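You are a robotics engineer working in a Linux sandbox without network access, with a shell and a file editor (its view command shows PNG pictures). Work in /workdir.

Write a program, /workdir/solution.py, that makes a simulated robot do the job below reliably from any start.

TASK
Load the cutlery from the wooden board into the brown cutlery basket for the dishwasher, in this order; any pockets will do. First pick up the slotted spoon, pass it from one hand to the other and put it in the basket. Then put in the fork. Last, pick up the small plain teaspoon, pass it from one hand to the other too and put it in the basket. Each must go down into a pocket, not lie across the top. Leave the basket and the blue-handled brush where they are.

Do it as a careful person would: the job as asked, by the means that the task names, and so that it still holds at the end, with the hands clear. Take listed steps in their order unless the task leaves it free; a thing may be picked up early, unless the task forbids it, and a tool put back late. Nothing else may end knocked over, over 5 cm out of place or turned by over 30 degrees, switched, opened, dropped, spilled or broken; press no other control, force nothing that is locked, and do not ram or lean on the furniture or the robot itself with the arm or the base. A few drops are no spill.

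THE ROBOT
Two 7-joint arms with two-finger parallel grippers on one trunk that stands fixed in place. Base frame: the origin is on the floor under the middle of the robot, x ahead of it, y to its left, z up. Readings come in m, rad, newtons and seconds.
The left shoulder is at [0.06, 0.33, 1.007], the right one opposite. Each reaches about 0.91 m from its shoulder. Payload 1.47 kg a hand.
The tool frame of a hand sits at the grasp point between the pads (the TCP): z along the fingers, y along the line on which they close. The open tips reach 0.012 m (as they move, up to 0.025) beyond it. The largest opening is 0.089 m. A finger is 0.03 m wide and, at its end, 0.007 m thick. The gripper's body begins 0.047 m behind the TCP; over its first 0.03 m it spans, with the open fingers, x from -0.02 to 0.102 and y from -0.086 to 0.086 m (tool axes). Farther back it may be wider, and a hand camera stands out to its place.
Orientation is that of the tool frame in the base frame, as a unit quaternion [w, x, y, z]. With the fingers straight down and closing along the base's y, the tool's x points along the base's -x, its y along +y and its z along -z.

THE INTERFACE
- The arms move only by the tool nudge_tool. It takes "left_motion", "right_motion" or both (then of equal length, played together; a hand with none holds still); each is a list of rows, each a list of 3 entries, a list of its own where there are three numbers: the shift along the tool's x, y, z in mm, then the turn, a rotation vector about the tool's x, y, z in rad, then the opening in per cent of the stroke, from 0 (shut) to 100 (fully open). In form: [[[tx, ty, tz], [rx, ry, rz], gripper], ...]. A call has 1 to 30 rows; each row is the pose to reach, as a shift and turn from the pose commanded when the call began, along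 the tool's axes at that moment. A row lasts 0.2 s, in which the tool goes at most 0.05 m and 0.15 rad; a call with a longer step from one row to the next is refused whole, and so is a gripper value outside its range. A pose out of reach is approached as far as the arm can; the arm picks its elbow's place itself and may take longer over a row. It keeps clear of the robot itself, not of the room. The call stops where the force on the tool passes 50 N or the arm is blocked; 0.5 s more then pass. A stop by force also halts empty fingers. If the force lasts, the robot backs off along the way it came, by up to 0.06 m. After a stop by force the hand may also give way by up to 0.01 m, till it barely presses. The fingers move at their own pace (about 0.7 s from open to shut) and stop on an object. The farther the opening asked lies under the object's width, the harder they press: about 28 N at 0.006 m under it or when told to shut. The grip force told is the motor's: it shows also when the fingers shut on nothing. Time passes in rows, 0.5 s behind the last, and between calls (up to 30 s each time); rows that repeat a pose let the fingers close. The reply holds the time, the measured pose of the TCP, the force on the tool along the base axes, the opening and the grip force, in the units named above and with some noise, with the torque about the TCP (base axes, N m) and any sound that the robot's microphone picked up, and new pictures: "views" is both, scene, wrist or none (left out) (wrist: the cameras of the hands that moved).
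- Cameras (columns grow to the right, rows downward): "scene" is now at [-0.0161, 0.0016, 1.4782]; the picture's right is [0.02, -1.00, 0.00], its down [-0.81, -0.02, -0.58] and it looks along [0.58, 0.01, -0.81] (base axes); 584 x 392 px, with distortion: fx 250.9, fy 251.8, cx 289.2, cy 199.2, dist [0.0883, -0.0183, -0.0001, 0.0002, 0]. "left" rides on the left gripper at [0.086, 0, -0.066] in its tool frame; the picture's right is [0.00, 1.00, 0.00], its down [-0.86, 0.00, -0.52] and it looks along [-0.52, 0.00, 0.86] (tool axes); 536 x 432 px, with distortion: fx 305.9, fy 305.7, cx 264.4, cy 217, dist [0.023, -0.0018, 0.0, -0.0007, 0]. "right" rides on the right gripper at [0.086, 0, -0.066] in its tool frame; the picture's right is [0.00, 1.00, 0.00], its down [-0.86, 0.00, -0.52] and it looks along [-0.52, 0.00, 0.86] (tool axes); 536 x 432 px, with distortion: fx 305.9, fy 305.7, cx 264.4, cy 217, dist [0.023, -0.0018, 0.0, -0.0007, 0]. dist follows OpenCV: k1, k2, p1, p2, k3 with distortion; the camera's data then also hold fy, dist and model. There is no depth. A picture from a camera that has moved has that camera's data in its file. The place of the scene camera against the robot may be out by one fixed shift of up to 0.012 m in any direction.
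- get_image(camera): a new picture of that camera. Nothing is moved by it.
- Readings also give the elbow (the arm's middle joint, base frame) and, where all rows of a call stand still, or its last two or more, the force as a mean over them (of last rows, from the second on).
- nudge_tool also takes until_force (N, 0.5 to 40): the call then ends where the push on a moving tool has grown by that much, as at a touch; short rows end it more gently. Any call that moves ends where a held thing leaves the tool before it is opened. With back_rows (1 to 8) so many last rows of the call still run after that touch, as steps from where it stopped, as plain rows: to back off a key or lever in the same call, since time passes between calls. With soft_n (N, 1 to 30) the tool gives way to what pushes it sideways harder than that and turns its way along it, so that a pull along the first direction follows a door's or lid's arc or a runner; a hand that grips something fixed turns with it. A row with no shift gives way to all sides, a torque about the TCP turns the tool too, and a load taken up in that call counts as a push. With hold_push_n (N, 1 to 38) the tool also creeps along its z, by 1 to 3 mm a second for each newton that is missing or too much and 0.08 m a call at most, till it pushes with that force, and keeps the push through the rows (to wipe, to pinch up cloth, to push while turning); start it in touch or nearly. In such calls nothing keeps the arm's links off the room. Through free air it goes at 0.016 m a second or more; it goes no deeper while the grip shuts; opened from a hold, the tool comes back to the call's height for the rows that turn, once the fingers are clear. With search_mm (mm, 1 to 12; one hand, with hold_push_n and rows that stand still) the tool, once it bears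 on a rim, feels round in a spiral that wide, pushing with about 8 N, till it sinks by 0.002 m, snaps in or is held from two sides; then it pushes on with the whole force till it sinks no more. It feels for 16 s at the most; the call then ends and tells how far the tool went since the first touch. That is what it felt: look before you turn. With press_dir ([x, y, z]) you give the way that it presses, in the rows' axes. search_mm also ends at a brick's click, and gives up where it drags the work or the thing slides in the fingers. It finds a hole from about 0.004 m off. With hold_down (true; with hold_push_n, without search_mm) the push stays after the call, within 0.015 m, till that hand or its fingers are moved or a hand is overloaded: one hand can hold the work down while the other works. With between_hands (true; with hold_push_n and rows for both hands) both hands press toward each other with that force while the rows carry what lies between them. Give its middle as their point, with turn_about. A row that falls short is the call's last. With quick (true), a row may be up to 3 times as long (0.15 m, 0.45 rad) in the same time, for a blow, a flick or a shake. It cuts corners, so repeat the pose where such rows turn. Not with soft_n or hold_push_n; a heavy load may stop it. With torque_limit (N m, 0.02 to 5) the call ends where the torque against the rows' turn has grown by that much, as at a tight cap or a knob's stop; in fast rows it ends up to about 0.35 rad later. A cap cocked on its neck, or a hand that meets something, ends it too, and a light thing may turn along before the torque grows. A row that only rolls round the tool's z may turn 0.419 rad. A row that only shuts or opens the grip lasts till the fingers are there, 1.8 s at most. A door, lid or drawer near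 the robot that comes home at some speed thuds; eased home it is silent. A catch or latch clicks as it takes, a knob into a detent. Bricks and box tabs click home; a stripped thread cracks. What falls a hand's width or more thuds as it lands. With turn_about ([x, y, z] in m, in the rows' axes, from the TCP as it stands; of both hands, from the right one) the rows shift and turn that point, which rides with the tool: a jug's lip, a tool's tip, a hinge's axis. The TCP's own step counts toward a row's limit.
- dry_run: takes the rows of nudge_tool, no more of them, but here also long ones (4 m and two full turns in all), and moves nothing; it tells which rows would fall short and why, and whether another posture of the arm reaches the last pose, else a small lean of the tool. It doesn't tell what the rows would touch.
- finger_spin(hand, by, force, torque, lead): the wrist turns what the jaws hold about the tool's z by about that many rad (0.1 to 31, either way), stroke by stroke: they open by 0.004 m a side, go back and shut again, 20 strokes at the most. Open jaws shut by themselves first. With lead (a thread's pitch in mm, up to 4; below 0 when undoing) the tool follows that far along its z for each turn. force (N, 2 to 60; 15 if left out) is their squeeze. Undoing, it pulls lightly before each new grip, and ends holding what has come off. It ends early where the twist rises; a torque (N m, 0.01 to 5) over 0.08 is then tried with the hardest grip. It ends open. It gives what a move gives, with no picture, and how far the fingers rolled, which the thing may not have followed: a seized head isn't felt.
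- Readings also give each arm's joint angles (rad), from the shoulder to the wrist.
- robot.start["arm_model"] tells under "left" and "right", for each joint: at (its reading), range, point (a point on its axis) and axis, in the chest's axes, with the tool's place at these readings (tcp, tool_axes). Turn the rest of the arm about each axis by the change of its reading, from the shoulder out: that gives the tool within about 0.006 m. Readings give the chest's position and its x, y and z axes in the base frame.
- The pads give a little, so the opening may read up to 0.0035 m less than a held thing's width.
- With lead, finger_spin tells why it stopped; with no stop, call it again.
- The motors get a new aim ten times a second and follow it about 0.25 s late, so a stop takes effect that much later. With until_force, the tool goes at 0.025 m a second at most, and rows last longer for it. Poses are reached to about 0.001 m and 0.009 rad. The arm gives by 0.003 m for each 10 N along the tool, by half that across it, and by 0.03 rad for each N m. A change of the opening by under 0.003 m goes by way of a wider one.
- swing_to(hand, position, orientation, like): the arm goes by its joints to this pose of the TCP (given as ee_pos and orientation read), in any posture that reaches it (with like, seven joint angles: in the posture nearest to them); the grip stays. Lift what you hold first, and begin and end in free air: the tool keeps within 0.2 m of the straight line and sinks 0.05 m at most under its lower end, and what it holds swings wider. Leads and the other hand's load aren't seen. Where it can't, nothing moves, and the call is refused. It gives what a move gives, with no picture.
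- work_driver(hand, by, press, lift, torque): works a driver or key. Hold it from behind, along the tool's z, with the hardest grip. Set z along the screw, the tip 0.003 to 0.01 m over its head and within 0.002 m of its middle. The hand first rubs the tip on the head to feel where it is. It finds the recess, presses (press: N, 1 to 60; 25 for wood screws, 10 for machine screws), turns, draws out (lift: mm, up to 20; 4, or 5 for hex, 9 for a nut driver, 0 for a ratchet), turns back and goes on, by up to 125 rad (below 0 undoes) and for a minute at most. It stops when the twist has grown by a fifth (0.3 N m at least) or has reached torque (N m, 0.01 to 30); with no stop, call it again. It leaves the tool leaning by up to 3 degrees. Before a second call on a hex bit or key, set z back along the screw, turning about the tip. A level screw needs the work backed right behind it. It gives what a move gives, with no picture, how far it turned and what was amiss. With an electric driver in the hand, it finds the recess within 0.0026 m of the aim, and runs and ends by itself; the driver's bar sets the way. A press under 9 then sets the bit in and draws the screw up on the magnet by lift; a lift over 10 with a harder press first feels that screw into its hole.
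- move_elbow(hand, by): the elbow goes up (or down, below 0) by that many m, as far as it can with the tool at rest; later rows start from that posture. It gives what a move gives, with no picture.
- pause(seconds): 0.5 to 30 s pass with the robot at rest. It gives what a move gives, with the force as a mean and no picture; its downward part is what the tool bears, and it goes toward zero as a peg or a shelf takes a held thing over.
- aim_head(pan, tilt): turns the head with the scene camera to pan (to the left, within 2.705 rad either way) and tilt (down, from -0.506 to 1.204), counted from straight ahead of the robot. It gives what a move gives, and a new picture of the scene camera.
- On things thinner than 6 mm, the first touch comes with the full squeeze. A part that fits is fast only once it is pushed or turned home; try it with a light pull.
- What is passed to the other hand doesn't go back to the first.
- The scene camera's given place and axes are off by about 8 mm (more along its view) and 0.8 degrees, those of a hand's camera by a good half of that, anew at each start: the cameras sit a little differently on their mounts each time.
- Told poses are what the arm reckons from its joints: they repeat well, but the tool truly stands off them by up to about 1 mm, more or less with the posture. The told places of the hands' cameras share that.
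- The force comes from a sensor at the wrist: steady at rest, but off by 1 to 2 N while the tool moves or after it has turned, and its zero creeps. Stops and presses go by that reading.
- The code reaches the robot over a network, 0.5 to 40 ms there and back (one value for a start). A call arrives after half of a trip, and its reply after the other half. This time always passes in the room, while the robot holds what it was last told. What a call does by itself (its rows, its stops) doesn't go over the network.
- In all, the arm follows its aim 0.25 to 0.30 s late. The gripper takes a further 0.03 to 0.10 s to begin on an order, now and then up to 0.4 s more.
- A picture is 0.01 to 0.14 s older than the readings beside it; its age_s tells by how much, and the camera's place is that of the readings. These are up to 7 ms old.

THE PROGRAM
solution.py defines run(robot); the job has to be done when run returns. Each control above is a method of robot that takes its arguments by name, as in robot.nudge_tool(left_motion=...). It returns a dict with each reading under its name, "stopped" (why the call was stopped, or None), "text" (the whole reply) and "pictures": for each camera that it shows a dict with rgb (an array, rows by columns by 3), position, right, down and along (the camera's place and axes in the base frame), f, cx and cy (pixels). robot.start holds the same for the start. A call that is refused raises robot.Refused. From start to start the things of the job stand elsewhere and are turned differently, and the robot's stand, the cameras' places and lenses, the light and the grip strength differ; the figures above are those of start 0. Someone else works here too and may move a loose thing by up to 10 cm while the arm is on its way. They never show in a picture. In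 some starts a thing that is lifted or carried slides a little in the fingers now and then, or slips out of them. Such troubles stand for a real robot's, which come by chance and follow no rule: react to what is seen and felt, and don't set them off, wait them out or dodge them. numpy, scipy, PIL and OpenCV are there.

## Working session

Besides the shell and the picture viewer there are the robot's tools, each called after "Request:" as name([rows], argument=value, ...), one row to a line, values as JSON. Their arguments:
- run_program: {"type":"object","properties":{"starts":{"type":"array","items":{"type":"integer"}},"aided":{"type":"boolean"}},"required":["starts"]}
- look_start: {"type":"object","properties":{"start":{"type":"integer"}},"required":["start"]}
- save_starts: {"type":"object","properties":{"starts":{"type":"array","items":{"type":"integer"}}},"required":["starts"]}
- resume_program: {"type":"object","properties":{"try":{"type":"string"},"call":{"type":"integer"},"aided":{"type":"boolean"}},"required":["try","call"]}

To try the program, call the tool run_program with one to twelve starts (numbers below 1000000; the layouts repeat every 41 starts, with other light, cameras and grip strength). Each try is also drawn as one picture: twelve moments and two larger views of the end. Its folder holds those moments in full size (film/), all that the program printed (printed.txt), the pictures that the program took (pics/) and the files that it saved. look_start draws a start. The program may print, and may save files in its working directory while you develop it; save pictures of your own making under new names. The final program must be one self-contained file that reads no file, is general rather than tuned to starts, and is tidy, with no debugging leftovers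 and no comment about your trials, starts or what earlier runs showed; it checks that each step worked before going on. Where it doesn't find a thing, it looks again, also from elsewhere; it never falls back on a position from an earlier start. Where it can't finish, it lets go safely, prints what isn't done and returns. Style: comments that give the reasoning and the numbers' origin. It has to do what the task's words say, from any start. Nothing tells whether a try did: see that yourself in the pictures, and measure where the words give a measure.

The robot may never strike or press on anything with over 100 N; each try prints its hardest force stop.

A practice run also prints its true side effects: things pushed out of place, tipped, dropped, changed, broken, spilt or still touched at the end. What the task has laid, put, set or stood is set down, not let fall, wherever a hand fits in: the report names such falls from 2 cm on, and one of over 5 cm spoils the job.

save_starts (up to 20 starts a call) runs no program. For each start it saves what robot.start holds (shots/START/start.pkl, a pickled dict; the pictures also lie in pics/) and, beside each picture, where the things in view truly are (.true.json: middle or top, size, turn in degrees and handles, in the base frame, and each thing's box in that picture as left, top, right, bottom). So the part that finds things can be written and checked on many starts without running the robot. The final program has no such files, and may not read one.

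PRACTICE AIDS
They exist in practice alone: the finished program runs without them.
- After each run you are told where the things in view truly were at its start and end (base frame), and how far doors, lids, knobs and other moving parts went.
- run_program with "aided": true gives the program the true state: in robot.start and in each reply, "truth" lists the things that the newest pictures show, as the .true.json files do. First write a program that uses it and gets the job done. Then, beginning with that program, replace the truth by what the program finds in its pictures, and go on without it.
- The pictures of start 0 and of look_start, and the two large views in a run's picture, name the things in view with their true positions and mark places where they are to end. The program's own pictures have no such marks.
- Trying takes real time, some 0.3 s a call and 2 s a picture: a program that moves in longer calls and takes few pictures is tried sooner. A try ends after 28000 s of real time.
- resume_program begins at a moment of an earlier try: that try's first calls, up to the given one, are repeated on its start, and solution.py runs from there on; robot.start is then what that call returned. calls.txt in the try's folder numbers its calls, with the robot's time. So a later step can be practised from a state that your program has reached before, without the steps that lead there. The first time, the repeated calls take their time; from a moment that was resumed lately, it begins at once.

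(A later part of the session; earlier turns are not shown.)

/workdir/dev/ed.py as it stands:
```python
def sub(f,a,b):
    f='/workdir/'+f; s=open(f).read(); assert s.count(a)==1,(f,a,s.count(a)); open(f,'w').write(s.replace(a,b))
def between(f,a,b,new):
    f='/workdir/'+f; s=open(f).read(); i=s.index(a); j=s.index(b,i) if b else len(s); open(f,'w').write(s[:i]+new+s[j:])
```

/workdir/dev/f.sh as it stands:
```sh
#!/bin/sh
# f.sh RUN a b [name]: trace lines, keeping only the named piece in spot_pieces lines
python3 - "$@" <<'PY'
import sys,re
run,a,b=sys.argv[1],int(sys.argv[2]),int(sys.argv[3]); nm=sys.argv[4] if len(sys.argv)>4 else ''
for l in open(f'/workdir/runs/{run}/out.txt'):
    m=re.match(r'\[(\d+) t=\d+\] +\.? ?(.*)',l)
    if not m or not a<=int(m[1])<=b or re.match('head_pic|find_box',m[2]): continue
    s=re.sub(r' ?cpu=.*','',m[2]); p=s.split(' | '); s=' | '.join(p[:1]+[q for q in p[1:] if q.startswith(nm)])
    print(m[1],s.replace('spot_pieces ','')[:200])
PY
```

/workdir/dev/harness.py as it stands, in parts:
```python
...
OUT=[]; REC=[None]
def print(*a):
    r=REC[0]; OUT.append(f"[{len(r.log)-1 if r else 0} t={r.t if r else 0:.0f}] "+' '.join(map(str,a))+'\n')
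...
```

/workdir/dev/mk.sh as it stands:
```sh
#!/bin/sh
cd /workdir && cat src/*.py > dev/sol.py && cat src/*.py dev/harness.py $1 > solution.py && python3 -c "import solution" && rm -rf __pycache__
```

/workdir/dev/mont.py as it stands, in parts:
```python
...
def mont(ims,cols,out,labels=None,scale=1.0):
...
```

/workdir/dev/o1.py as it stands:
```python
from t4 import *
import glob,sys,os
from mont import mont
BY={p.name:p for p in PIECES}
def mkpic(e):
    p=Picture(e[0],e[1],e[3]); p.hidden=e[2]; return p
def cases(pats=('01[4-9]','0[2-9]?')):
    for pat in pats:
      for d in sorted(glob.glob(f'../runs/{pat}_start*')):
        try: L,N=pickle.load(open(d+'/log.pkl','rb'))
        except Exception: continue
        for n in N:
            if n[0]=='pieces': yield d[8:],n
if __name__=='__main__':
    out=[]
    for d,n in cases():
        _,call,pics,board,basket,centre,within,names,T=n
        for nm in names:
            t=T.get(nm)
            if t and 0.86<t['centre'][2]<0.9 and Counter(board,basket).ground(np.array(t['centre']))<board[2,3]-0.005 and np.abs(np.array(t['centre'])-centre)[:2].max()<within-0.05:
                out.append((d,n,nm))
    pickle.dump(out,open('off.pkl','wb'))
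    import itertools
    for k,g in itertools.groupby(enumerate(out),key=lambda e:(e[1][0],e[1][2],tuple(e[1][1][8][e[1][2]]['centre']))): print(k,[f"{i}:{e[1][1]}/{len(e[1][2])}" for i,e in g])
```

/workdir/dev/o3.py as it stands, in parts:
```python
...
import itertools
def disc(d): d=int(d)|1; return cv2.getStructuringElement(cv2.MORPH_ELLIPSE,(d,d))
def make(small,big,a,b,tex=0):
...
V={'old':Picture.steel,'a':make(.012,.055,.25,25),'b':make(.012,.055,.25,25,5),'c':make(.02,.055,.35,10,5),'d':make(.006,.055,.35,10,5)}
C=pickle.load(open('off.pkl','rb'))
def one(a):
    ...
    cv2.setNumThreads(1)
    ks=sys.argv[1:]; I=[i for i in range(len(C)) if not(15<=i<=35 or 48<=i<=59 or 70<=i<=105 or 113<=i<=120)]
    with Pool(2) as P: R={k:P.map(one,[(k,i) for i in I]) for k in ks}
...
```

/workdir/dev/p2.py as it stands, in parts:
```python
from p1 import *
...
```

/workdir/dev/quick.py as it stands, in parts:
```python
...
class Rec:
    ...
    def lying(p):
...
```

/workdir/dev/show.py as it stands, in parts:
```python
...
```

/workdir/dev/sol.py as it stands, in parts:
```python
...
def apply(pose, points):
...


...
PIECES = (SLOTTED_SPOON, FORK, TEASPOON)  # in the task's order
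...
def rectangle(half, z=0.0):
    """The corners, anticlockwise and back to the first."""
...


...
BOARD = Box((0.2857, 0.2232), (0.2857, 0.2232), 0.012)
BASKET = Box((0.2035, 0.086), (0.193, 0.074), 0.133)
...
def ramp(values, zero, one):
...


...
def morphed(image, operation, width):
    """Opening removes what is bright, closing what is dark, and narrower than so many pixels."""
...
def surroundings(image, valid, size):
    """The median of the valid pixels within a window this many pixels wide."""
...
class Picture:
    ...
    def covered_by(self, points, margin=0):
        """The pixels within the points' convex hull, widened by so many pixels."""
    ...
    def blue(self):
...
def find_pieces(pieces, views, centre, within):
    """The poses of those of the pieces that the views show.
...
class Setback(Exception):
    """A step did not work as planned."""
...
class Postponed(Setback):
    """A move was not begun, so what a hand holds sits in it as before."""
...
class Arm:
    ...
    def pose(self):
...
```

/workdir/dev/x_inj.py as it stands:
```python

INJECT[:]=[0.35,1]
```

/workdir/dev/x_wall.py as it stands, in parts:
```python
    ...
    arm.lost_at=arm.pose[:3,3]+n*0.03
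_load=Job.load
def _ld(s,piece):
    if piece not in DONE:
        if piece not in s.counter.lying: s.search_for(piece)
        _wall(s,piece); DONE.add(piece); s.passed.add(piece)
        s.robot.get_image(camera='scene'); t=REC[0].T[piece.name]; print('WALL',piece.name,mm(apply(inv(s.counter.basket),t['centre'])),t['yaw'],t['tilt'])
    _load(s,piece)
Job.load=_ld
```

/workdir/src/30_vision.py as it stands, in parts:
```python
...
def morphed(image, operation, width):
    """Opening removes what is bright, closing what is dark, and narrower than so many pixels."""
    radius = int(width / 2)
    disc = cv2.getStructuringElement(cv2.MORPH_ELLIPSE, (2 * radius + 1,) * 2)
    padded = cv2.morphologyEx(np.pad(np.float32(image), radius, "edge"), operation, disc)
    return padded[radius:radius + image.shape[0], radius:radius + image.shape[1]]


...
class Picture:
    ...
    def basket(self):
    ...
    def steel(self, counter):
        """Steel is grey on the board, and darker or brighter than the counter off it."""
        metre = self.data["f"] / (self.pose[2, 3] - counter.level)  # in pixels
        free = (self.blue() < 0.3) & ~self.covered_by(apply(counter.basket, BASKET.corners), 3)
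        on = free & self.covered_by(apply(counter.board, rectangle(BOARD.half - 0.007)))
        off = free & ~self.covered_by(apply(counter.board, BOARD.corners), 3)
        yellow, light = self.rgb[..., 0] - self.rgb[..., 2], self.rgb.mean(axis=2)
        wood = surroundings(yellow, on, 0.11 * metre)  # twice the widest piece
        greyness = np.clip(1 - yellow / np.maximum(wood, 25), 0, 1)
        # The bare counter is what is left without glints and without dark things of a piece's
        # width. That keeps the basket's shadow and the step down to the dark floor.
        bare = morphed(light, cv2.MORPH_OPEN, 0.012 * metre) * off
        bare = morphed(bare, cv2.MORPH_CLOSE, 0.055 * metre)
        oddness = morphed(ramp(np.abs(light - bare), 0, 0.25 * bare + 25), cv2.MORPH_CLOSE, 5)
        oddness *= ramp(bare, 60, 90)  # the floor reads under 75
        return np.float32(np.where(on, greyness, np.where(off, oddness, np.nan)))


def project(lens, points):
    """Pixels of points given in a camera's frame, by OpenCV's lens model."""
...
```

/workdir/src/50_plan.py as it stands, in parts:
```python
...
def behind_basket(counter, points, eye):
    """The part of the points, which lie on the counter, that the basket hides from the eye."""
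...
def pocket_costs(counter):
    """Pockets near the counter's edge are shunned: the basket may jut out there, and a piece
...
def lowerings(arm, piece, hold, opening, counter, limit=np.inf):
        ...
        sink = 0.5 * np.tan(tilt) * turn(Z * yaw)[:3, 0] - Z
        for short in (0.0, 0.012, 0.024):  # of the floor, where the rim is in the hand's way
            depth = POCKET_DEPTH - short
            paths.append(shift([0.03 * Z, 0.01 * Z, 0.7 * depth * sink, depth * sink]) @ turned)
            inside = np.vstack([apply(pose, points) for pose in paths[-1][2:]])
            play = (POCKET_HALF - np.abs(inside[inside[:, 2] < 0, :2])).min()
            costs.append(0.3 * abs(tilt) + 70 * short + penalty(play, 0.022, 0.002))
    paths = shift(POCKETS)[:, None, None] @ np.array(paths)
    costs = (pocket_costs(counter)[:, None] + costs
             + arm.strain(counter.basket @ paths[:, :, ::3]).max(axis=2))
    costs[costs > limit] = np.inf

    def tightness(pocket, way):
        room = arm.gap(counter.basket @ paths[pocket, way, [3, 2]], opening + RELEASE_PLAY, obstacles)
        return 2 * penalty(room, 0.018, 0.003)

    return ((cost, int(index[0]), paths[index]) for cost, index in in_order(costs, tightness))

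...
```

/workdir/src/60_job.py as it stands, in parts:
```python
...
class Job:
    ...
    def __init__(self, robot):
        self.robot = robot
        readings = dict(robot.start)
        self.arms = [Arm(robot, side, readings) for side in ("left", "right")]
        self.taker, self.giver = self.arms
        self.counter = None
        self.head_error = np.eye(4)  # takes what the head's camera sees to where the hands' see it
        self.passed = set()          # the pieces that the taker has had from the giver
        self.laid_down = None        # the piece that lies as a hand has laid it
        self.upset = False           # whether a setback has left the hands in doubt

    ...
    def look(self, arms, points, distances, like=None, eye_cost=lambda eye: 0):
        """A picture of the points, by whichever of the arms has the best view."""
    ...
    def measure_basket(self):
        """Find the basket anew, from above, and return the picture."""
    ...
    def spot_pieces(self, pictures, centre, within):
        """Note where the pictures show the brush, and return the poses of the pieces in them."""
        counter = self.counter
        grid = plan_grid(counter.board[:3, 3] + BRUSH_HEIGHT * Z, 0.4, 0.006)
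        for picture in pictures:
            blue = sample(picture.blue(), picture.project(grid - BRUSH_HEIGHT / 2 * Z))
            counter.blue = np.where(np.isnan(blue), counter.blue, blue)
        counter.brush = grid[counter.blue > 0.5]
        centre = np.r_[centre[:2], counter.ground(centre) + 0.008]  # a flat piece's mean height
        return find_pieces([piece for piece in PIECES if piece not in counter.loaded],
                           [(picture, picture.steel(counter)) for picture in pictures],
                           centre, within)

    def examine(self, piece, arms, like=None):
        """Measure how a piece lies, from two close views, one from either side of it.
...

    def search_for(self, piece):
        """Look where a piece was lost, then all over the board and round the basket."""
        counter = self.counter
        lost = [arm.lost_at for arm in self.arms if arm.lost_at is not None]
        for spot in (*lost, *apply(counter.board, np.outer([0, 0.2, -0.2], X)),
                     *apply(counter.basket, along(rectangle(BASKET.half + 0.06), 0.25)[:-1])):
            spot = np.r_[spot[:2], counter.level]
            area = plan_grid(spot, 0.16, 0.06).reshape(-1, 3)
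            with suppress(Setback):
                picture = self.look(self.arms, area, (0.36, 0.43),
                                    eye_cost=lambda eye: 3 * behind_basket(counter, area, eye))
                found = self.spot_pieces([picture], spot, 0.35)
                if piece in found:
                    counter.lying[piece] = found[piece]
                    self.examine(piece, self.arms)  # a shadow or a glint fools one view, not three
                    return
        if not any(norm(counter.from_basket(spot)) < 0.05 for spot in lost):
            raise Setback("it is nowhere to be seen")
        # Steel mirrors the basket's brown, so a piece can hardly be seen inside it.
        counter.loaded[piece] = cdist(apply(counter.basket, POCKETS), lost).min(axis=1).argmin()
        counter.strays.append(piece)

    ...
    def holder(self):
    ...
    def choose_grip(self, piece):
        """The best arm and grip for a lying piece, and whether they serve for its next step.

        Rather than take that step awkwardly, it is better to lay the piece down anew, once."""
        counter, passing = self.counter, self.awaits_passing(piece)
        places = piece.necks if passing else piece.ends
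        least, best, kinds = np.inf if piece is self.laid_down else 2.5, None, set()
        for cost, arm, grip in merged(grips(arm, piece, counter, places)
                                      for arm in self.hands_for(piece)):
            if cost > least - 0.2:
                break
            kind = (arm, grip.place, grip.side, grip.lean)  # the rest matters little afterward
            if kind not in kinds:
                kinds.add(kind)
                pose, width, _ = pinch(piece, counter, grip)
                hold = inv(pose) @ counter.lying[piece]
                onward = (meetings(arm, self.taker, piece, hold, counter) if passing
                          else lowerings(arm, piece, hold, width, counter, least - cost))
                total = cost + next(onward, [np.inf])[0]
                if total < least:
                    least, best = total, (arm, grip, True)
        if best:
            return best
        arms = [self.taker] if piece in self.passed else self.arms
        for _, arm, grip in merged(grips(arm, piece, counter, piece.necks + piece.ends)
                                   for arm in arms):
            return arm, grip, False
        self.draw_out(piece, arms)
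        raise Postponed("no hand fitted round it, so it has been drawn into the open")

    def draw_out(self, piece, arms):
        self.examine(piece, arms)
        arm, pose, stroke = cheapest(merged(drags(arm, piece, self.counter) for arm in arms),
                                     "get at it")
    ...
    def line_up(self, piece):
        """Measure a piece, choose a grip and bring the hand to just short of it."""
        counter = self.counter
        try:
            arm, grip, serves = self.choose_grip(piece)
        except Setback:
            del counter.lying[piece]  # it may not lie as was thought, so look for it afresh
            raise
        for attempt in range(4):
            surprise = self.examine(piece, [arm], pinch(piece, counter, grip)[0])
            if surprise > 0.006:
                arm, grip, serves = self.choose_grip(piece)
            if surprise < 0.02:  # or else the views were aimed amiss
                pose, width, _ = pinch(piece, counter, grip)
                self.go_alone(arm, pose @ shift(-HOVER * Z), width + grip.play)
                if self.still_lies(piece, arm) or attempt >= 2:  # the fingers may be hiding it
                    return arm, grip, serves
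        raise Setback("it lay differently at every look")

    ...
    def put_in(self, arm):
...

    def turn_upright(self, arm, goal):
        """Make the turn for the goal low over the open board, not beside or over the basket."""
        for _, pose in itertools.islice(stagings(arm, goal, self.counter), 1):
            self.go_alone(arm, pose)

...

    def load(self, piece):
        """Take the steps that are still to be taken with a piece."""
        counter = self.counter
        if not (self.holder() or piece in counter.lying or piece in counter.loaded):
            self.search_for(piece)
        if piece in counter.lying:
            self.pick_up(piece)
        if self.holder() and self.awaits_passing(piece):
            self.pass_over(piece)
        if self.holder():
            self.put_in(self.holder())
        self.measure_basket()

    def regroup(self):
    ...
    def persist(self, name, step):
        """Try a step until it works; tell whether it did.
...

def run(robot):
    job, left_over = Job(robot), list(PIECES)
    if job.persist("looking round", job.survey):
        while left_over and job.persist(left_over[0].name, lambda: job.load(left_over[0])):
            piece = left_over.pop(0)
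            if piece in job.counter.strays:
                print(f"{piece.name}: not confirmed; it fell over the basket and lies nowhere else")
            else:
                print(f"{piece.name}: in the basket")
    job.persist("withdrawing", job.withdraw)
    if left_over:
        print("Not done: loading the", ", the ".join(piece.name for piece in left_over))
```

View /workdir/tmp/m.png

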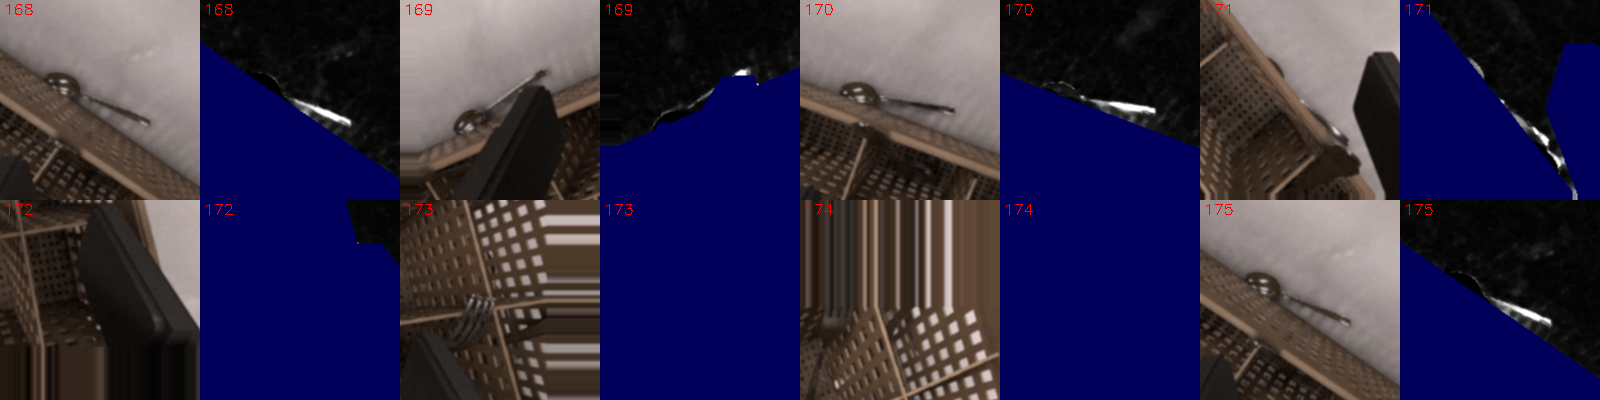

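```bash
cd /workdir/dev; python3 - <<'EOF'
from ed import *
between('dev/o3.py','def disc(','C=pickle','''def make(small,inside,dark=(60,90)):
  def steel(self,counter):
    metre=self.data["f"]/(self.pose[2,3]-counter.level)
    free = (self.blue() < 0.3) & ~self.covered_by(apply(counter.basket, BASKET.corners), 3)
    on = free & self.covered_by(apply(counter.board, rectangle(BOARD.half - 0.007)))
    off = free & ~self.covered_by(apply(counter.board, BOARD.corners), 3)
    yellow, light = self.rgb[..., 0] - self.rgb[..., 2], self.rgb.mean(axis=2)
    greyness = 1 - yellow / np.maximum(surroundings(yellow, on, 0.11*metre), 25)
    bare = morphed(light, cv2.MORPH_OPEN, small * metre) * off
    bare = morphed(bare, cv2.MORPH_DILATE, 0.055 * metre)
    bare[morphed(off,cv2.MORPH_DILATE,2*inside*metre)==0]=255
    bare = morphed(bare, cv2.MORPH_ERODE, 0.055 * metre)
    oddness = morphed(ramp(np.abs(light - bare), 0, 0.25 * bare + 25)*off, cv2.MORPH_CLOSE, 5)*ramp(bare,*dark)
    return np.float32(np.clip(np.where(on, greyness, np.where(off, oddness, np.nan)), 0, 1))
  return steel
V={'old':Picture.steel,'a':make(.012,0),'b':make(.012,.012),'c':make(.007,0),'d':make(.007,.012)}
''')
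sub('dev/o3.py','or 113<=i<=120)','or 113<=i<=120 or 65<=i<=67 or 123<=i<=135 or i>170)')
EOF
python3 o3.py old a b c d
```

```text
3 slot 1 0.76 0.51  2 | 0.76 0.51  2 | 0.76 0.51  2 | 0.73 0.48  3 | 0.73 0.48  3
4 slot 2 0.79 0.51  2 | 0.79 0.51  2 | 0.79 0.51  2 | 0.79 0.49  2 | 0.79 0.49  2
5 slot 2 0.78 0.56  1 | 0.78 0.56  1 | 0.78 0.56  1 | 0.79 0.54  0 | 0.79 0.54  0
6 slot 2 0.78 0.56  1 | 0.78 0.56  1 | 0.78 0.56  1 | 0.78 0.55  1 | 0.78 0.55  1
10 slot 1 0.00 0.41 99 | 0.00 0.49 99 | 0.00 0.50 99 | 0.00 0.52 99 | 0.00 0.51 99
11 slot 1 0.00 0.81 99 | 0.00 0.81 99 | 0.00 0.81 99 | 0.00 0.81 99 | 0.00 0.81 99
12 slot 2 0.50 0.53  1 | 0.70 0.66  1 | 0.60 0.57  1 | 0.66 0.61  1 | 0.65 0.59  1
13 slot 1 0.72 0.81  1 | 0.81 0.81  1 | 0.78 0.81  0 | 0.68 0.81  1 | 0.71 0.81  1
14 slot 2 0.80 0.50  1 | 0.86 0.46  1 | 0.86 0.45  1 | 0.82 0.49  1 | 0.83 0.44  1
37 teas 2 0.87 0.63  0 | 0.80 0.54  0 | 0.83 0.63  0 | 0.79 0.58  0 | 0.83 0.62  0
38 teas 2 0.86 0.63  1 | 0.80 0.57  1 | 0.83 0.63  1 | 0.79 0.61  1 | 0.82 0.63  1
41 slot 2 0.81 0.50  3 | 0.79 0.47  3 | 0.80 0.48  3 | 0.75 0.45  3 | 0.77 0.47  3
46 slot 2 0.82 0.47  2 | 0.82 0.47  2 | 0.82 0.47  2 | 0.77 0.47  1 | 0.77 0.47  1
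47 slot 2 0.75 0.50  1 | 0.74 0.47  1 | 0.75 0.50  1 | 0.66 0.45  1 | 0.67 0.48  1
61 slot 2 0.82 0.48  2 | 0.82 0.48  2 | 0.82 0.48  2 | 0.75 0.47  1 | 0.75 0.47  1
62 slot 2 0.81 0.48  2 | 0.81 0.49  2 | 0.81 0.49  2 | 0.76 0.46  2 | 0.76 0.46  2
69 teas 1 0.94 0.74  2 | 0.81 0.60  2 | 0.92 0.61  2 | 0.80 0.60  2 | 0.91 0.62  2
137 slot 1 0.81 0.85  1 | 0.85 0.84  1 | 0.85 0.84  1 | 0.00 0.83 99 | 0.71 0.84  1
138 slot 2 0.71 0.62  1 | 0.81 0.58  1 | 0.79 0.53  0 | 0.72 0.56  2 | 0.76 0.57  2
139 slot 2 0.68 0.58  1 | 0.79 0.53  1 | 0.75 0.55  1 | 0.76 0.52  2 | 0.76 0.55  2
141 slot 2 0.81 0.50  1 | 0.80 0.50  1 | 0.80 0.50  1 | 0.74 0.52  1 | 0.74 0.52  1
142 slot 2 0.80 0.48  1 | 0.80 0.48  1 | 0.80 0.48  1 | 0.75 0.49  1 | 0.76 0.49  1
144 fork 2 0.83 0.74  2 | 0.79 0.59  1 | 0.84 0.71  1 | 0.73 0.54  1 | 0.83 0.71  1
145 fork 2 0.79 0.70  2 | 0.77 0.63  2 | 0.81 0.71  2 | 0.71 0.51  2 | 0.85 0.64  2
146 fork 2 0.88 0.67  1 | 0.88 0.67  1 | 0.88 0.67  1 | 0.75 0.59  1 | 0.75 0.59  1
148 fork 2 0.88 0.71  0 | 0.88 0.71  0 | 0.88 0.71  0 | 0.80 0.67  0 | 0.80 0.67  0
154 slot 2 0.84 0.55  2 | 0.82 0.55  2 | 0.82 0.55  2 | 0.78 0.50  1 | 0.79 0.52  1
155 slot 2 0.84 0.55  2 | 0.82 0.55  2 | 0.82 0.55  2 | 0.78 0.53  1 | 0.79 0.54  1
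156 slot 2 0.80 0.54  1 | 0.80 0.54  1 | 0.80 0.54  1 | 0.80 0.48  2 | 0.80 0.48  2
168 teas 1 0.58 0.67  4 | 0.84 0.58  2 | 0.95 0.71  3 | 0.83 0.58  1 | 0.94 0.70  3
169 teas 1 0.00 0.47 99 | 0.70 0.58  2 | 0.71 0.67  3 | 0.70 0.57  2 | 0.71 0.67  3
170 teas 1 0.61 0.66  4 | 0.79 0.55  3 | 0.88 0.64  4 | 0.78 0.54  3 | 0.89 0.58  3
old found 68 of 78 false 4 two: mean 0.837 min 0.5 err 1.4 3.2
a found 74 of 78 false 2 two: mean 0.837 min 0.7 err 1.4 3.3
b found 73 of 78 false 3 two: mean 0.842 min 0.6 err 1.4 3.3
c found 69 of 78 false 5 two: mean 0.809 min 0.66 err 1.5 3.4
d found 70 of 78 false 5 two: mean 0.823 min 0.65 err 1.4 3.5
```

```bash
cd /workdir/dev; cat > /tmp/e.py <<'EOF'
import sys; sys.path.insert(0,'/workdir/dev')
from ed import *
P='src/50_plan.py'; J='src/60_job.py'; T='src/20_things.py'; V='src/30_vision.py'
between(V,'        # The bare counter is what is left','        return np.float32(np.where(on','''        # The bare counter is what is left without glints and without dark things of a piece's
        # width. That keeps the basket's shadow and the step down to the dark floor. The disc
        # stays half on the counter, or a piece against the basket would merge with it.
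        bare = morphed(light, cv2.MORPH_OPEN, 0.012 * metre) * off
        bare = morphed(bare, cv2.MORPH_DILATE, 0.055 * metre)
        bare[morphed(off, cv2.MORPH_DILATE, 0.016 * metre) == 0] = 255
        bare = morphed(bare, cv2.MORPH_ERODE, 0.055 * metre)
        oddness = ramp(np.abs(light - bare), 0, 0.25 * bare + 25) * off
        oddness = morphed(oddness, cv2.MORPH_CLOSE, 5) * ramp(bare, 60, 90)  # the floor: under 75
''')
sub(V,'''    """Opening removes what is bright, closing what is dark, and narrower than so many pixels."""''','''    """One of OpenCV's morphological operations, with a disc so many pixels wide."""''')
sub(J,'''        self.draw_out(piece, arms)
        raise Postponed("no hand fitted round it, so it has been drawn into the open")

    def draw_out(self, piece, arms):
        self.examine(piece, arms)
''','''        if self.examine(piece, arms) < 0.006:  # it does lie as was thought
            self.draw_out(piece, arms)
        raise Postponed("no hand fitted round it")

    def draw_out(self, piece, arms):
        """Set a finger on a piece that is hemmed in, and draw it into the open."""
''')
sub(J,'''        try:
            arm, grip, serves = self.choose_grip(piece)
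        except Setback:
            del counter.lying[piece]  # it may not lie as was thought, so look for it afresh
            raise
''','''        arm, grip, serves = self.choose_grip(piece)
''')
sub(P,'''    costs = (pocket_costs(counter)[:, None] + costs
''','''    # A piece that was picked up by one end may have sagged toward the line of the fingers, by up
    # to 0.4 rad. Its foot should then still come down over the basket, not beside it.
    sagged = paths[:, :, 1, :2] @ np.r_[foot + 0.4 * (norm(foot) * Z - z * foot), 1]
    overboard = (np.abs(sagged) > BASKET.half - 0.01).any(axis=2)
    costs = (pocket_costs(counter)[:, None] + costs + 0.5 * overboard
''')
sub(J,'''        if self.holder():
            self.put_in(self.holder())
        self.measure_basket()
''','''        if self.holder():
            self.put_in(self.holder())
            self.check_loaded(piece)
''')
between(J,'            with suppress(Setback):\n                picture = self.look(self.arms, area','        if not any(norm(counter.from_basket','''            with suppress(Setback):
                picture = self.look(self.arms, area, (0.36, 0.43),
                                    eye_cost=lambda eye: 3 * behind_basket(counter, area, eye))
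                if self.shows(picture, piece, spot):
                    return
''')
sub(J,'''    def search_for(self, piece):''','''    def shows(self, picture, piece, spot):
        """Whether a missing piece lies near the spot. A shadow fools one view, but not three."""
        found = self.spot_pieces([picture], spot, 0.35)
        if piece in found:
            self.counter.lying[piece] = found[piece]
            with suppress(Setback):
                self.examine(piece, self.arms)
                return True
            self.counter.lying.pop(piece, None)
        return False

    def search_for(self, piece):''')
sub(J,'''    def turn_upright(self, arm, goal):''','''    def check_loaded(self, piece):
        """Look from above that the basket stands as before, and the piece has not fallen out."""
        counter = self.counter
        picture, pocket = self.measure_basket(), counter.loaded.pop(piece)
        if self.shows(picture, piece, counter.basket[:3, 3]):
            raise Setback("it lies beside the basket")
        counter.loaded[piece] = pocket

    def turn_upright(self, arm, goal):''')
EOF
python3 /tmp/e.py; sh mk.sh dev/x_inj.py; python3 p2.py | tail -21 | cut -c1-100 | awk 'NR%3==0'
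```

```text
 2 yaw 156 | pk1 c0.4 edge  19 | l0.15 pk0 c0.2 edge  12 | pk5 c0.3 edge  11 
 5 yaw 113 | pk2 c0.3 edge  19 | l0.15 pk3 c0.4 edge  16 | pk0 c1.0 edge  11 
 8 yaw  49 | pk3 c0.1 edge  17 | l0.15 pk1 c1.9 edge -21 | pk4 c1.0 edge  14 
11 yaw 138 | pk4 c0.0 edge  18 | l0.15 pk5 c0.4 edge  13 | pk7 c0.8 edge  19 
14 yaw  22 | pk3 c0.2 edge  15 | l0.15 pk6 c1.6 edge  14 | pk7 c1.1 edge   7 
17 yaw  90 | pk3 c0.1 edge  16 | r0.15 pk2 c0.7 edge  16 | pk0 c1.4 edge   7 
[0.18442607 0.16255279 0.11990021] [0.1271602  0.09222943 0.0692    ]
```

```bash
cd /workdir/dev; cat > /tmp/e.py <<'EOF'
import sys; sys.path.insert(0,'/workdir/dev')
from ed import *
J='src/60_job.py'
sub(J,'''        picture, pocket = self.measure_basket(), counter.loaded.pop(piece)
        if self.shows(picture, piece, counter.basket[:3, 3]):
            raise Setback("it lies beside the basket")
        counter.loaded[piece] = pocket
''','''        if self.shows(self.measure_basket(), piece, counter.basket[:3, 3]):
            del counter.loaded[piece]
            raise Setback("it lies beside the basket")
''')
sub(J,'''        return find_pieces([piece for piece in PIECES if piece not in counter.loaded],
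                           [(picture, picture.steel(counter)) for picture in pictures],
                           centre, within)
''','''        views = [(picture, picture.steel(counter)) for picture in pictures]
        return find_pieces(self.to_do, views, centre, within)
''')
sub(J,'''        self.passed = set()    ''','''        self.to_do = list(PIECES)    # the pieces not yet known to be in the basket
        self.passed = set()    ''')
between(J,'def run(robot)',None,'''def run(robot):
    job = Job(robot)
    if job.persist("looking round", job.survey):
        while job.to_do and job.persist(job.to_do[0].name, job.load_next):
            pass
    job.persist("withdrawing", job.withdraw)
    if job.to_do:
        print("Not done: loading the", ", the ".join(piece.name for piece in job.to_do))
''')
sub(J,'''    def load(self, piece):
        """Take the steps that are still to be taken with a piece."""
        counter = self.counter
''','''    def load_next(self):
        """Take the steps that are still to be taken with the next piece."""
        counter, piece = self.counter, self.to_do[0]
''')
sub(J,'''            self.check_loaded(piece)
''','''            self.check_loaded(piece)
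        self.to_do.remove(piece)
        if piece in counter.strays:
            print(f"{piece.name}: not confirmed; it fell over the basket and lies nowhere else")
        else:
            print(f"{piece.name}: in the basket")
''')
W='dev/x_wall.py'
sub(W,'_load=Job.load\ndef _ld(s,piece):','_load=Job.load_next\ndef _ld(s):\n    piece=s.to_do[0]'); sub(W,'    _load(s,piece)\nJob.load=_ld','    _load(s)\nJob.load_next=_ld')
EOF
python3 /tmp/e.py; echo "
INJECT[:]=[0.3,1]" > x_inj.py; sh mk.sh dev/x_inj.py
```

```text
(no output)
```

Request:
run_program(starts=[43,44,46,48,49,52,56,58], aided=true)

```text
start 43: the program ran to its end; ended at 449 s after 236 calls; force stops 0; side effects: none; picture: runs/022_start43/film.png
truly, at the start (base frame, m): slotted spoon middle [0.634, -0.009, 0.89], turned 141.0 degrees; cutlery basket middle [0.565, 0.465, 0.934], turned 156.0 degrees; fork middle [0.526, 0.124, 0.889], turned 16.0 degrees; teaspoon middle [0.67, -0.119, 0.887], turned 0.0 degrees
truly, at the end (base frame, m): slotted spoon middle [0.608, 0.489, 0.949], turned 47.0 degrees; cutlery basket middle [0.565, 0.465, 0.934], turned 156.0 degrees; fork middle [0.563, 0.522, 0.958], turned -24.0 degrees; teaspoon middle [0.585, 0.42, 0.938], turned -110.0 degrees
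truly, parts that move: top bench drawer unit drawer slides from 0 (shut) to 475 (open) mm: 0 at the start, 0 to 0 on the way, 0 at the end; left bench cupboard door turns from 0 (shut) to 108 (open) degrees: 0 at the start, 0 to 0 on the way, 0 at the end; second bench drawer unit drawer slides from 0 (shut) to 475 (open) mm: 0 at the start, 0 to 0 on the way, 0 at the end

start 44: the program ran to its end; ended at 483 s after 257 calls; force stops 0; side effects: none; picture: runs/022_start44/film.png
truly, at the start (base frame, m): slotted spoon middle [0.587, -0.244, 0.89], turned 153.0 degrees; cutlery basket middle [0.585, 0.101, 0.934], turned 79.0 degrees; fork middle [0.641, -0.099, 0.89], turned -6.0 degrees; teaspoon middle [0.62, -0.359, 0.887], turned 0.0 degrees
truly, at the end (base frame, m): slotted spoon middle [0.533, 0.139, 0.949], turned 13.0 degrees; cutlery basket middle [0.585, 0.101, 0.934], turned 79.0 degrees; fork middle [0.531, 0.088, 0.946], turned 79.0 degrees; teaspoon middle [0.749, 0.11, 0.934], turned 170.0 degrees
truly, parts that move: right bench cupboard door turns from 0 (shut) to 108 (open) degrees: 0 at the start, 0 to 0 on the way, 0 at the end; top bench drawer unit drawer slides from 0 (shut) to 475 (open) mm: 0 at the start, 0 to 0 on the way, 0 at the end; left bench cupboard door turns from 0 (shut) to 108 (open) degrees: 0 at the start, 0 to 0 on the way, 0 at the end

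start 46: the program ran to its end; ended at 542 s after 294 calls; force stops 0; side effects: slotted spoon was dropped, not set down; fork was dropped, not set down; slotted spoon was let fall 15 cm into its place; fork was let fall 22 cm into its place; picture: runs/022_start46/film.png
truly, at the start (base frame, m): slotted spoon middle [0.655, 0.046, 0.89], turned 176.0 degrees; cutlery basket middle [0.641, 0.602, 0.934], turned -67.0 degrees; fork middle [0.57, 0.202, 0.89], turned 127.0 degrees; teaspoon middle [0.62, -0.024, 0.887], turned 0.0 degrees
truly, at the end (base frame, m): slotted spoon middle [0.58, 0.548, 0.958], turned -35.0 degrees; cutlery basket middle [0.641, 0.602, 0.934], turned -67.0 degrees; fork middle [0.583, 0.474, 0.948], turned 103.0 degrees; teaspoon middle [0.498, 0.519, 0.936], turned -1.0 degrees
truly, parts that move: top bench drawer unit drawer slides from 0 (shut) to 475 (open) mm: 0 at the start, 0 to 0 on the way, 0 at the end; second bench drawer unit drawer slides from 0 (shut) to 475 (open) mm: 0 at the start, 0 to 0 on the way, 0 at the end; red stop button slides from 0 (shut) to 4 (open) mm: -0 at the start, -0 to -0 on the way, -0 at the end; green wash button slides from 0 (shut) to 4 (open) mm: -0 at the start, -0 to -0 on the way, -0 at the end; belt switch turns from 0 (shut) to 50 (open) degrees: 0 at the start, 0 to 0 on the way, 0 at the end; main switch turns from 0 (shut) to 90 (open) degrees: 0 at the start, 0 to 0 on the way, 0 at the end; left bench cupboard door turns from 0 (shut) to 108 (open) degrees: 0 at the start, 0 to 0 on the way, 0 at the end

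start 48: the program ran to its end; ended at 345 s after 197 calls; force stops 0; side effects: slotted spoon was dropped, not set down; slotted spoon was let fall 18 cm into its place; picture: runs/022_start48/film.png
truly, at the start (base frame, m): slotted spoon middle [0.451, -0.023, 0.89], turned -170.0 degrees; cutlery basket middle [0.564, 0.339, 0.934], turned 142.0 degrees; fork middle [0.562, 0.051, 0.89], turned 178.0 degrees; teaspoon middle [0.57, -0.187, 0.887], turned 0.0 degrees; large wooden board middle [0.59, -0.177, 0.874], turned -90.0 degrees
truly, at the end (base frame, m): slotted spoon middle [0.505, -0.033, 0.881], turned -73.0 degrees; cutlery basket middle [0.564, 0.339, 0.934], turned 142.0 degrees; fork middle [0.524, 0.038, 0.89], turned 113.0 degrees; teaspoon middle [0.572, -0.204, 0.887], turned 22.0 degrees
truly, parts that move: top bench drawer unit drawer slides from 0 (shut) to 475 (open) mm: 0 at the start, 0 to 0 on the way, 0 at the end; left bench cupboard door turns from 0 (shut) to 108 (open) degrees: 0 at the start, 0 to 0 on the way, 0 at the end

start 49: the program ran to its end; ended at 418 s after 238 calls; force stops 0; side effects: none; picture: runs/022_start49/film.png
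truly, at the start (base frame, m): slotted spoon middle [0.495, 0.07, 0.89], turned -9.0 degrees; cutlery basket middle [0.572, 0.528, 0.934], turned 49.0 degrees; fork middle [0.605, 0.214, 0.89], turned 154.0 degrees; teaspoon middle [0.62, -0.041, 0.887], turned 0.0 degrees
truly, at the end (base frame, m): slotted spoon middle [0.573, 0.466, 0.948], turned -8.0 degrees; cutlery basket middle [0.572, 0.528, 0.934], turned 49.0 degrees; fork middle [0.655, 0.404, 0.935], turned 105.0 degrees; teaspoon middle [0.54, 0.587, 0.935], turned -12.0 degrees
truly, parts that move: top bench drawer unit drawer slides from 0 (shut) to 475 (open) mm: 0 at the start, 0 to 0 on the way, 0 at the end; left bench cupboard door turns from 0 (shut) to 108 (open) degrees: 0 at the start, 0 to 0 on the way, 0 at the end; second bench drawer unit drawer slides from 0 (shut) to 475 (open) mm: 0 at the start, 0 to 0 on the way, 0 at the end

start 52: the program ran to its end; ended at 334 s after 197 calls; force stops 0; side effects: none; picture: runs/022_start52/film.png
truly, at the start (base frame, m): slotted spoon middle [0.541, -0.198, 0.89], turned 13.0 degrees; cutlery basket middle [0.488, 0.255, 0.934], turned -42.0 degrees; fork middle [0.45, -0.068, 0.89], turned 147.0 degrees; teaspoon middle [0.57, -0.289, 0.887], turned 0.0 degrees
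truly, at the end (base frame, m): slotted spoon middle [0.59, 0.272, 0.96], turned -159.0 degrees; cutlery basket middle [0.488, 0.255, 0.934], turned -42.0 degrees; fork middle [0.513, 0.193, 0.946], turned 0.0 degrees; teaspoon middle [0.561, 0.415, 0.934], turned -86.0 degrees
truly, parts that move: right bench cupboard door turns from 0 (shut) to 108 (open) degrees: 0 at the start, 0 to 0 on the way, 0 at the end; top bench drawer unit drawer slides from 0 (shut) to 475 (open) mm: 0 at the start, 0 to 0 on the way, 0 at the end; left bench cupboard door turns from 0 (shut) to 108 (open) degrees: 0 at the start, 0 to 0 on the way, 0 at the end; red stop button slides from 0 (shut) to 4 (open) mm: -0 at the start, -0 to -0 on the way, -0 at the end; second bench drawer unit drawer slides from 0 (shut) to 475 (open) mm: 0 at the start, 0 to 0 on the way, 0 at the end; green wash button slides from 0 (shut) to 4 (open) mm: -0 at the start, -0 to -0 on the way, -0 at the end

start 56: the program ran to its end; ended at 619 s after 338 calls; force stops 0; side effects: slotted spoon was let fall 2 cm into its place; picture: runs/022_start56/film.png
truly, at the start (base frame, m): slotted spoon middle [0.405, -0.124, 0.89], turned -82.0 degrees; cutlery basket middle [0.607, 0.303, 0.934], turned -61.0 degrees; fork middle [0.517, -0.03, 0.89], turned -94.0 degrees; teaspoon middle [0.57, -0.178, 0.887], turned 0.0 degrees
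truly, at the end (base frame, m): slotted spoon middle [0.654, 0.319, 0.966], turned -65.0 degrees; cutlery basket middle [0.607, 0.303, 0.934], turned -61.0 degrees; fork middle [0.543, 0.328, 0.941], turned 64.0 degrees; teaspoon middle [0.577, 0.253, 0.939], turned -62.0 degrees
truly, parts that move: top bench drawer unit drawer slides from 0 (shut) to 475 (open) mm: 0 at the start, 0 to 0 on the way, 0 at the end; left bench cupboard door turns from 0 (shut) to 108 (open) degrees: 0 at the start, 0 to 0 on the way, 0 at the end; second bench drawer unit drawer slides from 0 (shut) to 475 (open) mm: 0 at the start, 0 to 0 on the way, 0 at the end; red stop button slides from 0 (shut) to 4 (open) mm: -0 at the start, -0 to -0 on the way, -0 at the end; green wash button slides from 0 (shut) to 4 (open) mm: -0 at the start, -0 to -0 on the way, -0 at the end; belt switch turns from 0 (shut) to 50 (open) degrees: 0 at the start, 0 to 0 on the way, 0 at the end; main switch turns from 0 (shut) to 90 (open) degrees: 0 at the start, 0 to 0 on the way, 0 at the end

start 58: the program ran to its end; ended at 477 s after 258 calls; force stops 0; side effects: none; picture: runs/022_start58/film.png
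truly, at the start (base frame, m): slotted spoon middle [0.559, -0.055, 0.89], turned 33.0 degrees; cutlery basket middle [0.676, 0.23, 0.934], turned -90.0 degrees; fork middle [0.532, 0.099, 0.89], turned 175.0 degrees; teaspoon middle [0.666, -0.17, 0.887], turned 0.0 degrees
truly, at the end (base frame, m): slotted spoon middle [0.615, 0.199, 0.95], turned -42.0 degrees; cutlery basket middle [0.676, 0.23, 0.934], turned -90.0 degrees; fork middle [0.633, 0.18, 0.944], turned -113.0 degrees; teaspoon middle [0.515, 0.286, 0.932], turned -29.0 degrees
truly, parts that move: left bench cupboard door turns from 0 (shut) to 108 (open) degrees: 0 at the start, 0 to 0 on the way, 0 at the end; top bench drawer unit drawer slides from 0 (shut) to 475 (open) mm: 0 at the start, 0 to 0 on the way, 0 at the end; red stop button slides from 0 (shut) to 4 (open) mm: -0 at the start, -0 to -0 on the way, -0 at the end; green wash button slides from 0 (shut) to 4 (open) mm: -0 at the start, -0 to -0 on the way, -0 at the end; belt switch turns from 0 (shut) to 50 (open) degrees: 0 at the start, 0 to 0 on the way, 0 at the end; main switch turns from 0 (shut) to 90 (open) degrees: 0 at the start, 0 to 0 on the way, 0 at the end; second bench drawer unit drawer slides from 0 (shut) to 475 (open) mm: 0 at the start, 0 to 0 on the way, 0 at the end
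```

```bash
cd /workdir; cat > dev/sum.py <<'EOF'
import itertools,sys,glob,re,pickle,numpy as np
# compact view of runs: setbacks, and where the pieces truly ended in the basket's frame
SH={'it slipped out of the left hand':'slipL','it slipped out of the right hand':'slipR','it lay awkwardly, and has been laid down anew':'relay','not confirmed; it fell over the basket and lies nowhere else':'STRAY','in the basket':'OK'}
for pat in sys.argv[1:]:
  for d in sorted(glob.glob(f'/workdir/runs/{pat}_start*'),key=lambda s:int(s.split('start')[-1])):
    try: L=open(d+'/out.txt').read().splitlines()
    except FileNotFoundError: L=['[0 t=0] '+l for l in open(d+'/printed.txt').read().splitlines()]+['']
    s=[]
    for l in L[:-1]:
        m=re.match(r'\[(\d+) t=\d+\] (\S.*)',l)
        if not m:
            if '  . ' not in l and l: s.append('\n'+l)
            continue
        a,_,b=m[2].partition(': ')
        s.append('inj' if a.startswith('INJECT') else f"{m[1]}{a[0]}:{SH[b]}" if b in SH else f"<{m[1]} {m[2][:150]}>")
    end=''
    try:
        T={}
        for _,_,r in pickle.load(open(d+'/log.pkl','rb'))[0]: T.update({t['name']:t for t in r.get('truth',[])})
        B=T['cutlery basket']; a=np.radians(B['yaw']+90); R=np.array([[np.cos(a),np.sin(a)],[-np.sin(a),np.cos(a)]])
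        for n in('slotted spoon','fork','teaspoon'):
            q=R@(np.array(T[n]['centre'])-B['centre'])[:2]; z=T[n]['centre'][2]
            if abs(q[0])>0.195 or abs(q[1])>0.078 or not 0.9<z<0.975: end+=f" OUT {n} {np.round(q*1000)} z{z} tilt {T[n]['tilt']}"
    except Exception: pass
    print(d.split('/')[-1],' '.join(s),end)
EOF
python3 dev/sum.py 022
```

```text
022_start43 63s:OK 88f:OK <97 teaspoon: it is not where it was> inj 154t:slipL 190t:relay 234t:OK 
022_start44 inj 42s:slipR 95s:OK inj 112f:slipR 151f:OK inj <178 teaspoon: the left hand fell short of its goal> 180t:slipL 215t:relay 255t:OK 
022_start46 inj 65s:slipR <103 slotted spoon: no hand fitted round it> inj 135s:slipL 184s:STRAY inj 201f:slipL 250f:STRAY 292t:OK  OUT fork [-103.  -95.] z0.948 tilt 106
022_start48 inj 51s:slipL <83 slotted spoon: the left arm cannot go the way that was planned> <86 slotted spoon: the left arm cannot go the way that was planned> 90s:slipL <117 slotted spoon: the left hand did not get the part that it went for> <132 slotted spoon: the left hand did not get the part that it went for> <147 slotted spoon: the left hand did not get the part that it went for> <162 slotted spoon: the left hand did not get the part that it went for> <177 slotted spoon: the left hand did not get the part that it went for> <192 slotted spoon: the left hand did not get the part that it went for> <197 Not done: loading the slotted spoon, the fork, the teaspoon>  OUT slotted spoon [329. 183.] z0.881 tilt 175 OUT fork [262. 154.] z0.89 tilt 0 OUT teaspoon [423. 341.] z0.887 tilt 0
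022_start49 62s:OK inj 77f:slipL 107f:slipL 137f:slipL 177f:OK <186 teaspoon: it is not where it was> 236t:OK 
022_start52 61s:OK 76f:slipL 111f:slipL 152f:OK 195t:OK 
022_start56 inj 53s:slipL 83s:slipL 123s:OK inj 145f:slipR 179f:relay 204f:OK inj 223t:slipR inj 268t:slipL 304t:relay 336t:OK 
022_start58 42s:slipR inj 73s:slipR 117s:slipL 170s:STRAY 218f:OK 256t:OK 
```

```bash
cd /workdir; sh dev/f.sh 022_start48 70 133 | grep -v touch | sed 's/ | teas[^|]*//' | cut -c1-220; python3 dev/show.py 022_start48 115 117 | cut -c1-150;  python3 dev/show.py 022_start48 81 86 | cut -c1-150; python3 - <<'EOF'
import pickle,sys,cv2
sys.path.insert(0,'dev'); from mont import mont
L,N=pickle.load(open('runs/022_start48/log.pkl','rb'))
print(L[83][2]['text'][:400])
I=[(i,r['pictures']['left']['rgb'][...,::-1]) for i,(n,k,r) in enumerate(L) if n=='get_image' and 105<i<131]
mont([x for _,x in I],3,'tmp/m.png',[i for i,_ in I],0.8)
EOF
```

```text
73 views 2 | fork [562, 52, 891] yaw 179 pitch 0 roll -1 err [0, 1, 1] 1 tilt 0 | slot [566, -55, 885] yaw -121 pitch -1 roll -0 err [1, 3, -5] 0 tilt 0
76 still_lies True
79 take left slotted spoon w=18.7 at [592, -14, 909]
82 turn_upright 
83 slotted spoon: the left arm cannot go the way that was planned
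85 turn_upright 
86 slotted spoon: the left arm cannot go the way that was planned
88 turn_upright 
90 slotted spoon: it slipped out of the left hand
96 views 1 | slot [501, -35, 886] yaw -72 pitch -0 roll 0 err [-1, 0, 5] 0 tilt 175| fork [522, 34, 887] yaw 111 pitch -0 roll 18
104 views 2 | slot [502, -34, 884] yaw -72 pitch 6 roll 178 err [0, 1, 3] 0 tilt 175 | fork [522, 39, 887] yaw 112 pitch -1 roll 0 err [-1, 1, -3] -0 tilt 0
104 choose_grip left place 0.048 side/lean/cant [0.0, 0.0, 0.0] play 0.018
110 views 2 | slot [501, -32, 884] yaw -72 pitch 5 roll -180 err [-1, 3, 3] 0 tilt 175 | fork [523, 39, 889] yaw 112 pitch -0 roll 1 err [0, 1, -1] -0 tilt 0
113 still_lies True
117 slotted spoon: the left hand did not get the part that it went for
119 choose_grip left place 0.048 side/lean/cant [0.0, 0.0, 0.0] play 0.018
125 views 2 | slot [501, -31, 884] yaw -72 pitch 5 roll -180 err [-1, 3, 3] -0 tilt 175 | fork [523, 38, 889] yaw 112 pitch 0 roll 0 err [0, 0, -1] -0 tilt 0
128 still_lies True
132 slotted spoon: the left hand did not get the part that it went for
115 nudge {'left_motion': 8, 'until_force': 3} t=214.0 p=[0.4868, 0.0118, 0.9043] w=0.0346 g=0.0 F=[-0.3, 0.1, 0.3] q=[0.5, 0.3, 0.1, 1.9, -0.0, 1.0, 
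116 nudge {'left_motion': 5} t=215.8 p=[0.4866, 0.0126, 0.9048] w=0.022 g=20.6 F=[0.1, -0.1, 0.1] q=[0.5, 0.3, 0.1, 1.9, -0.0, 1.0, -0.6]
117 nudge {'left_motion': 2} t=217.2 p=[0.4866, 0.0126, 0.9048] w=0.0403 g=0.0 F=[0.0, 0.2, -0.2] q=[0.5, 0.3, 0.1, 1.9, -0.0, 1.0, -0.6]
81 dry_r {'left_motion': 21} {'every row is in reach': ''}
82 nudge {'left_motion': 22} t=158.3 p=[0.5368, -0.3578, 1.0765] w=0.0184 g=20.8 F=[-0.3, -0.2, -0.7] q=[0.9, 0.8, 0.1, 1.0, -0.9, 0.4, -2.2]
83 dry_r {'left_motion': 29} {'left hand would fall short': 'row 29 (row 29: joint 2, 7 at its end (1 is at the shoulder); short by 0.0 m and 0.087 ra
84 dry_r {'left_motion': 3} {'every row is in reach': ''}
85 nudge {'left_motion': 3} t=160.0 p=[0.5366, -0.3576, 1.0766] w=0.0184 g=21.0 F=[0.0, -0.3, -1.0] q=[0.9, 0.8, 0.1, 1.1, -0.9, 0.4, -2.2]
86 dry_r {'left_motion': 30} {'left hand would fall short': 'row 29, 30 (row 29: joint 2, 7 at its end (1 is at the shoulder); short by 0.002 m and 0.
left hand would fall short: row 29 (row 29: joint 2, 7 at its end (1 is at the shoulder); short by 0.0 m and 0.087 rad; another posture of the arm reaches the last pose)
```

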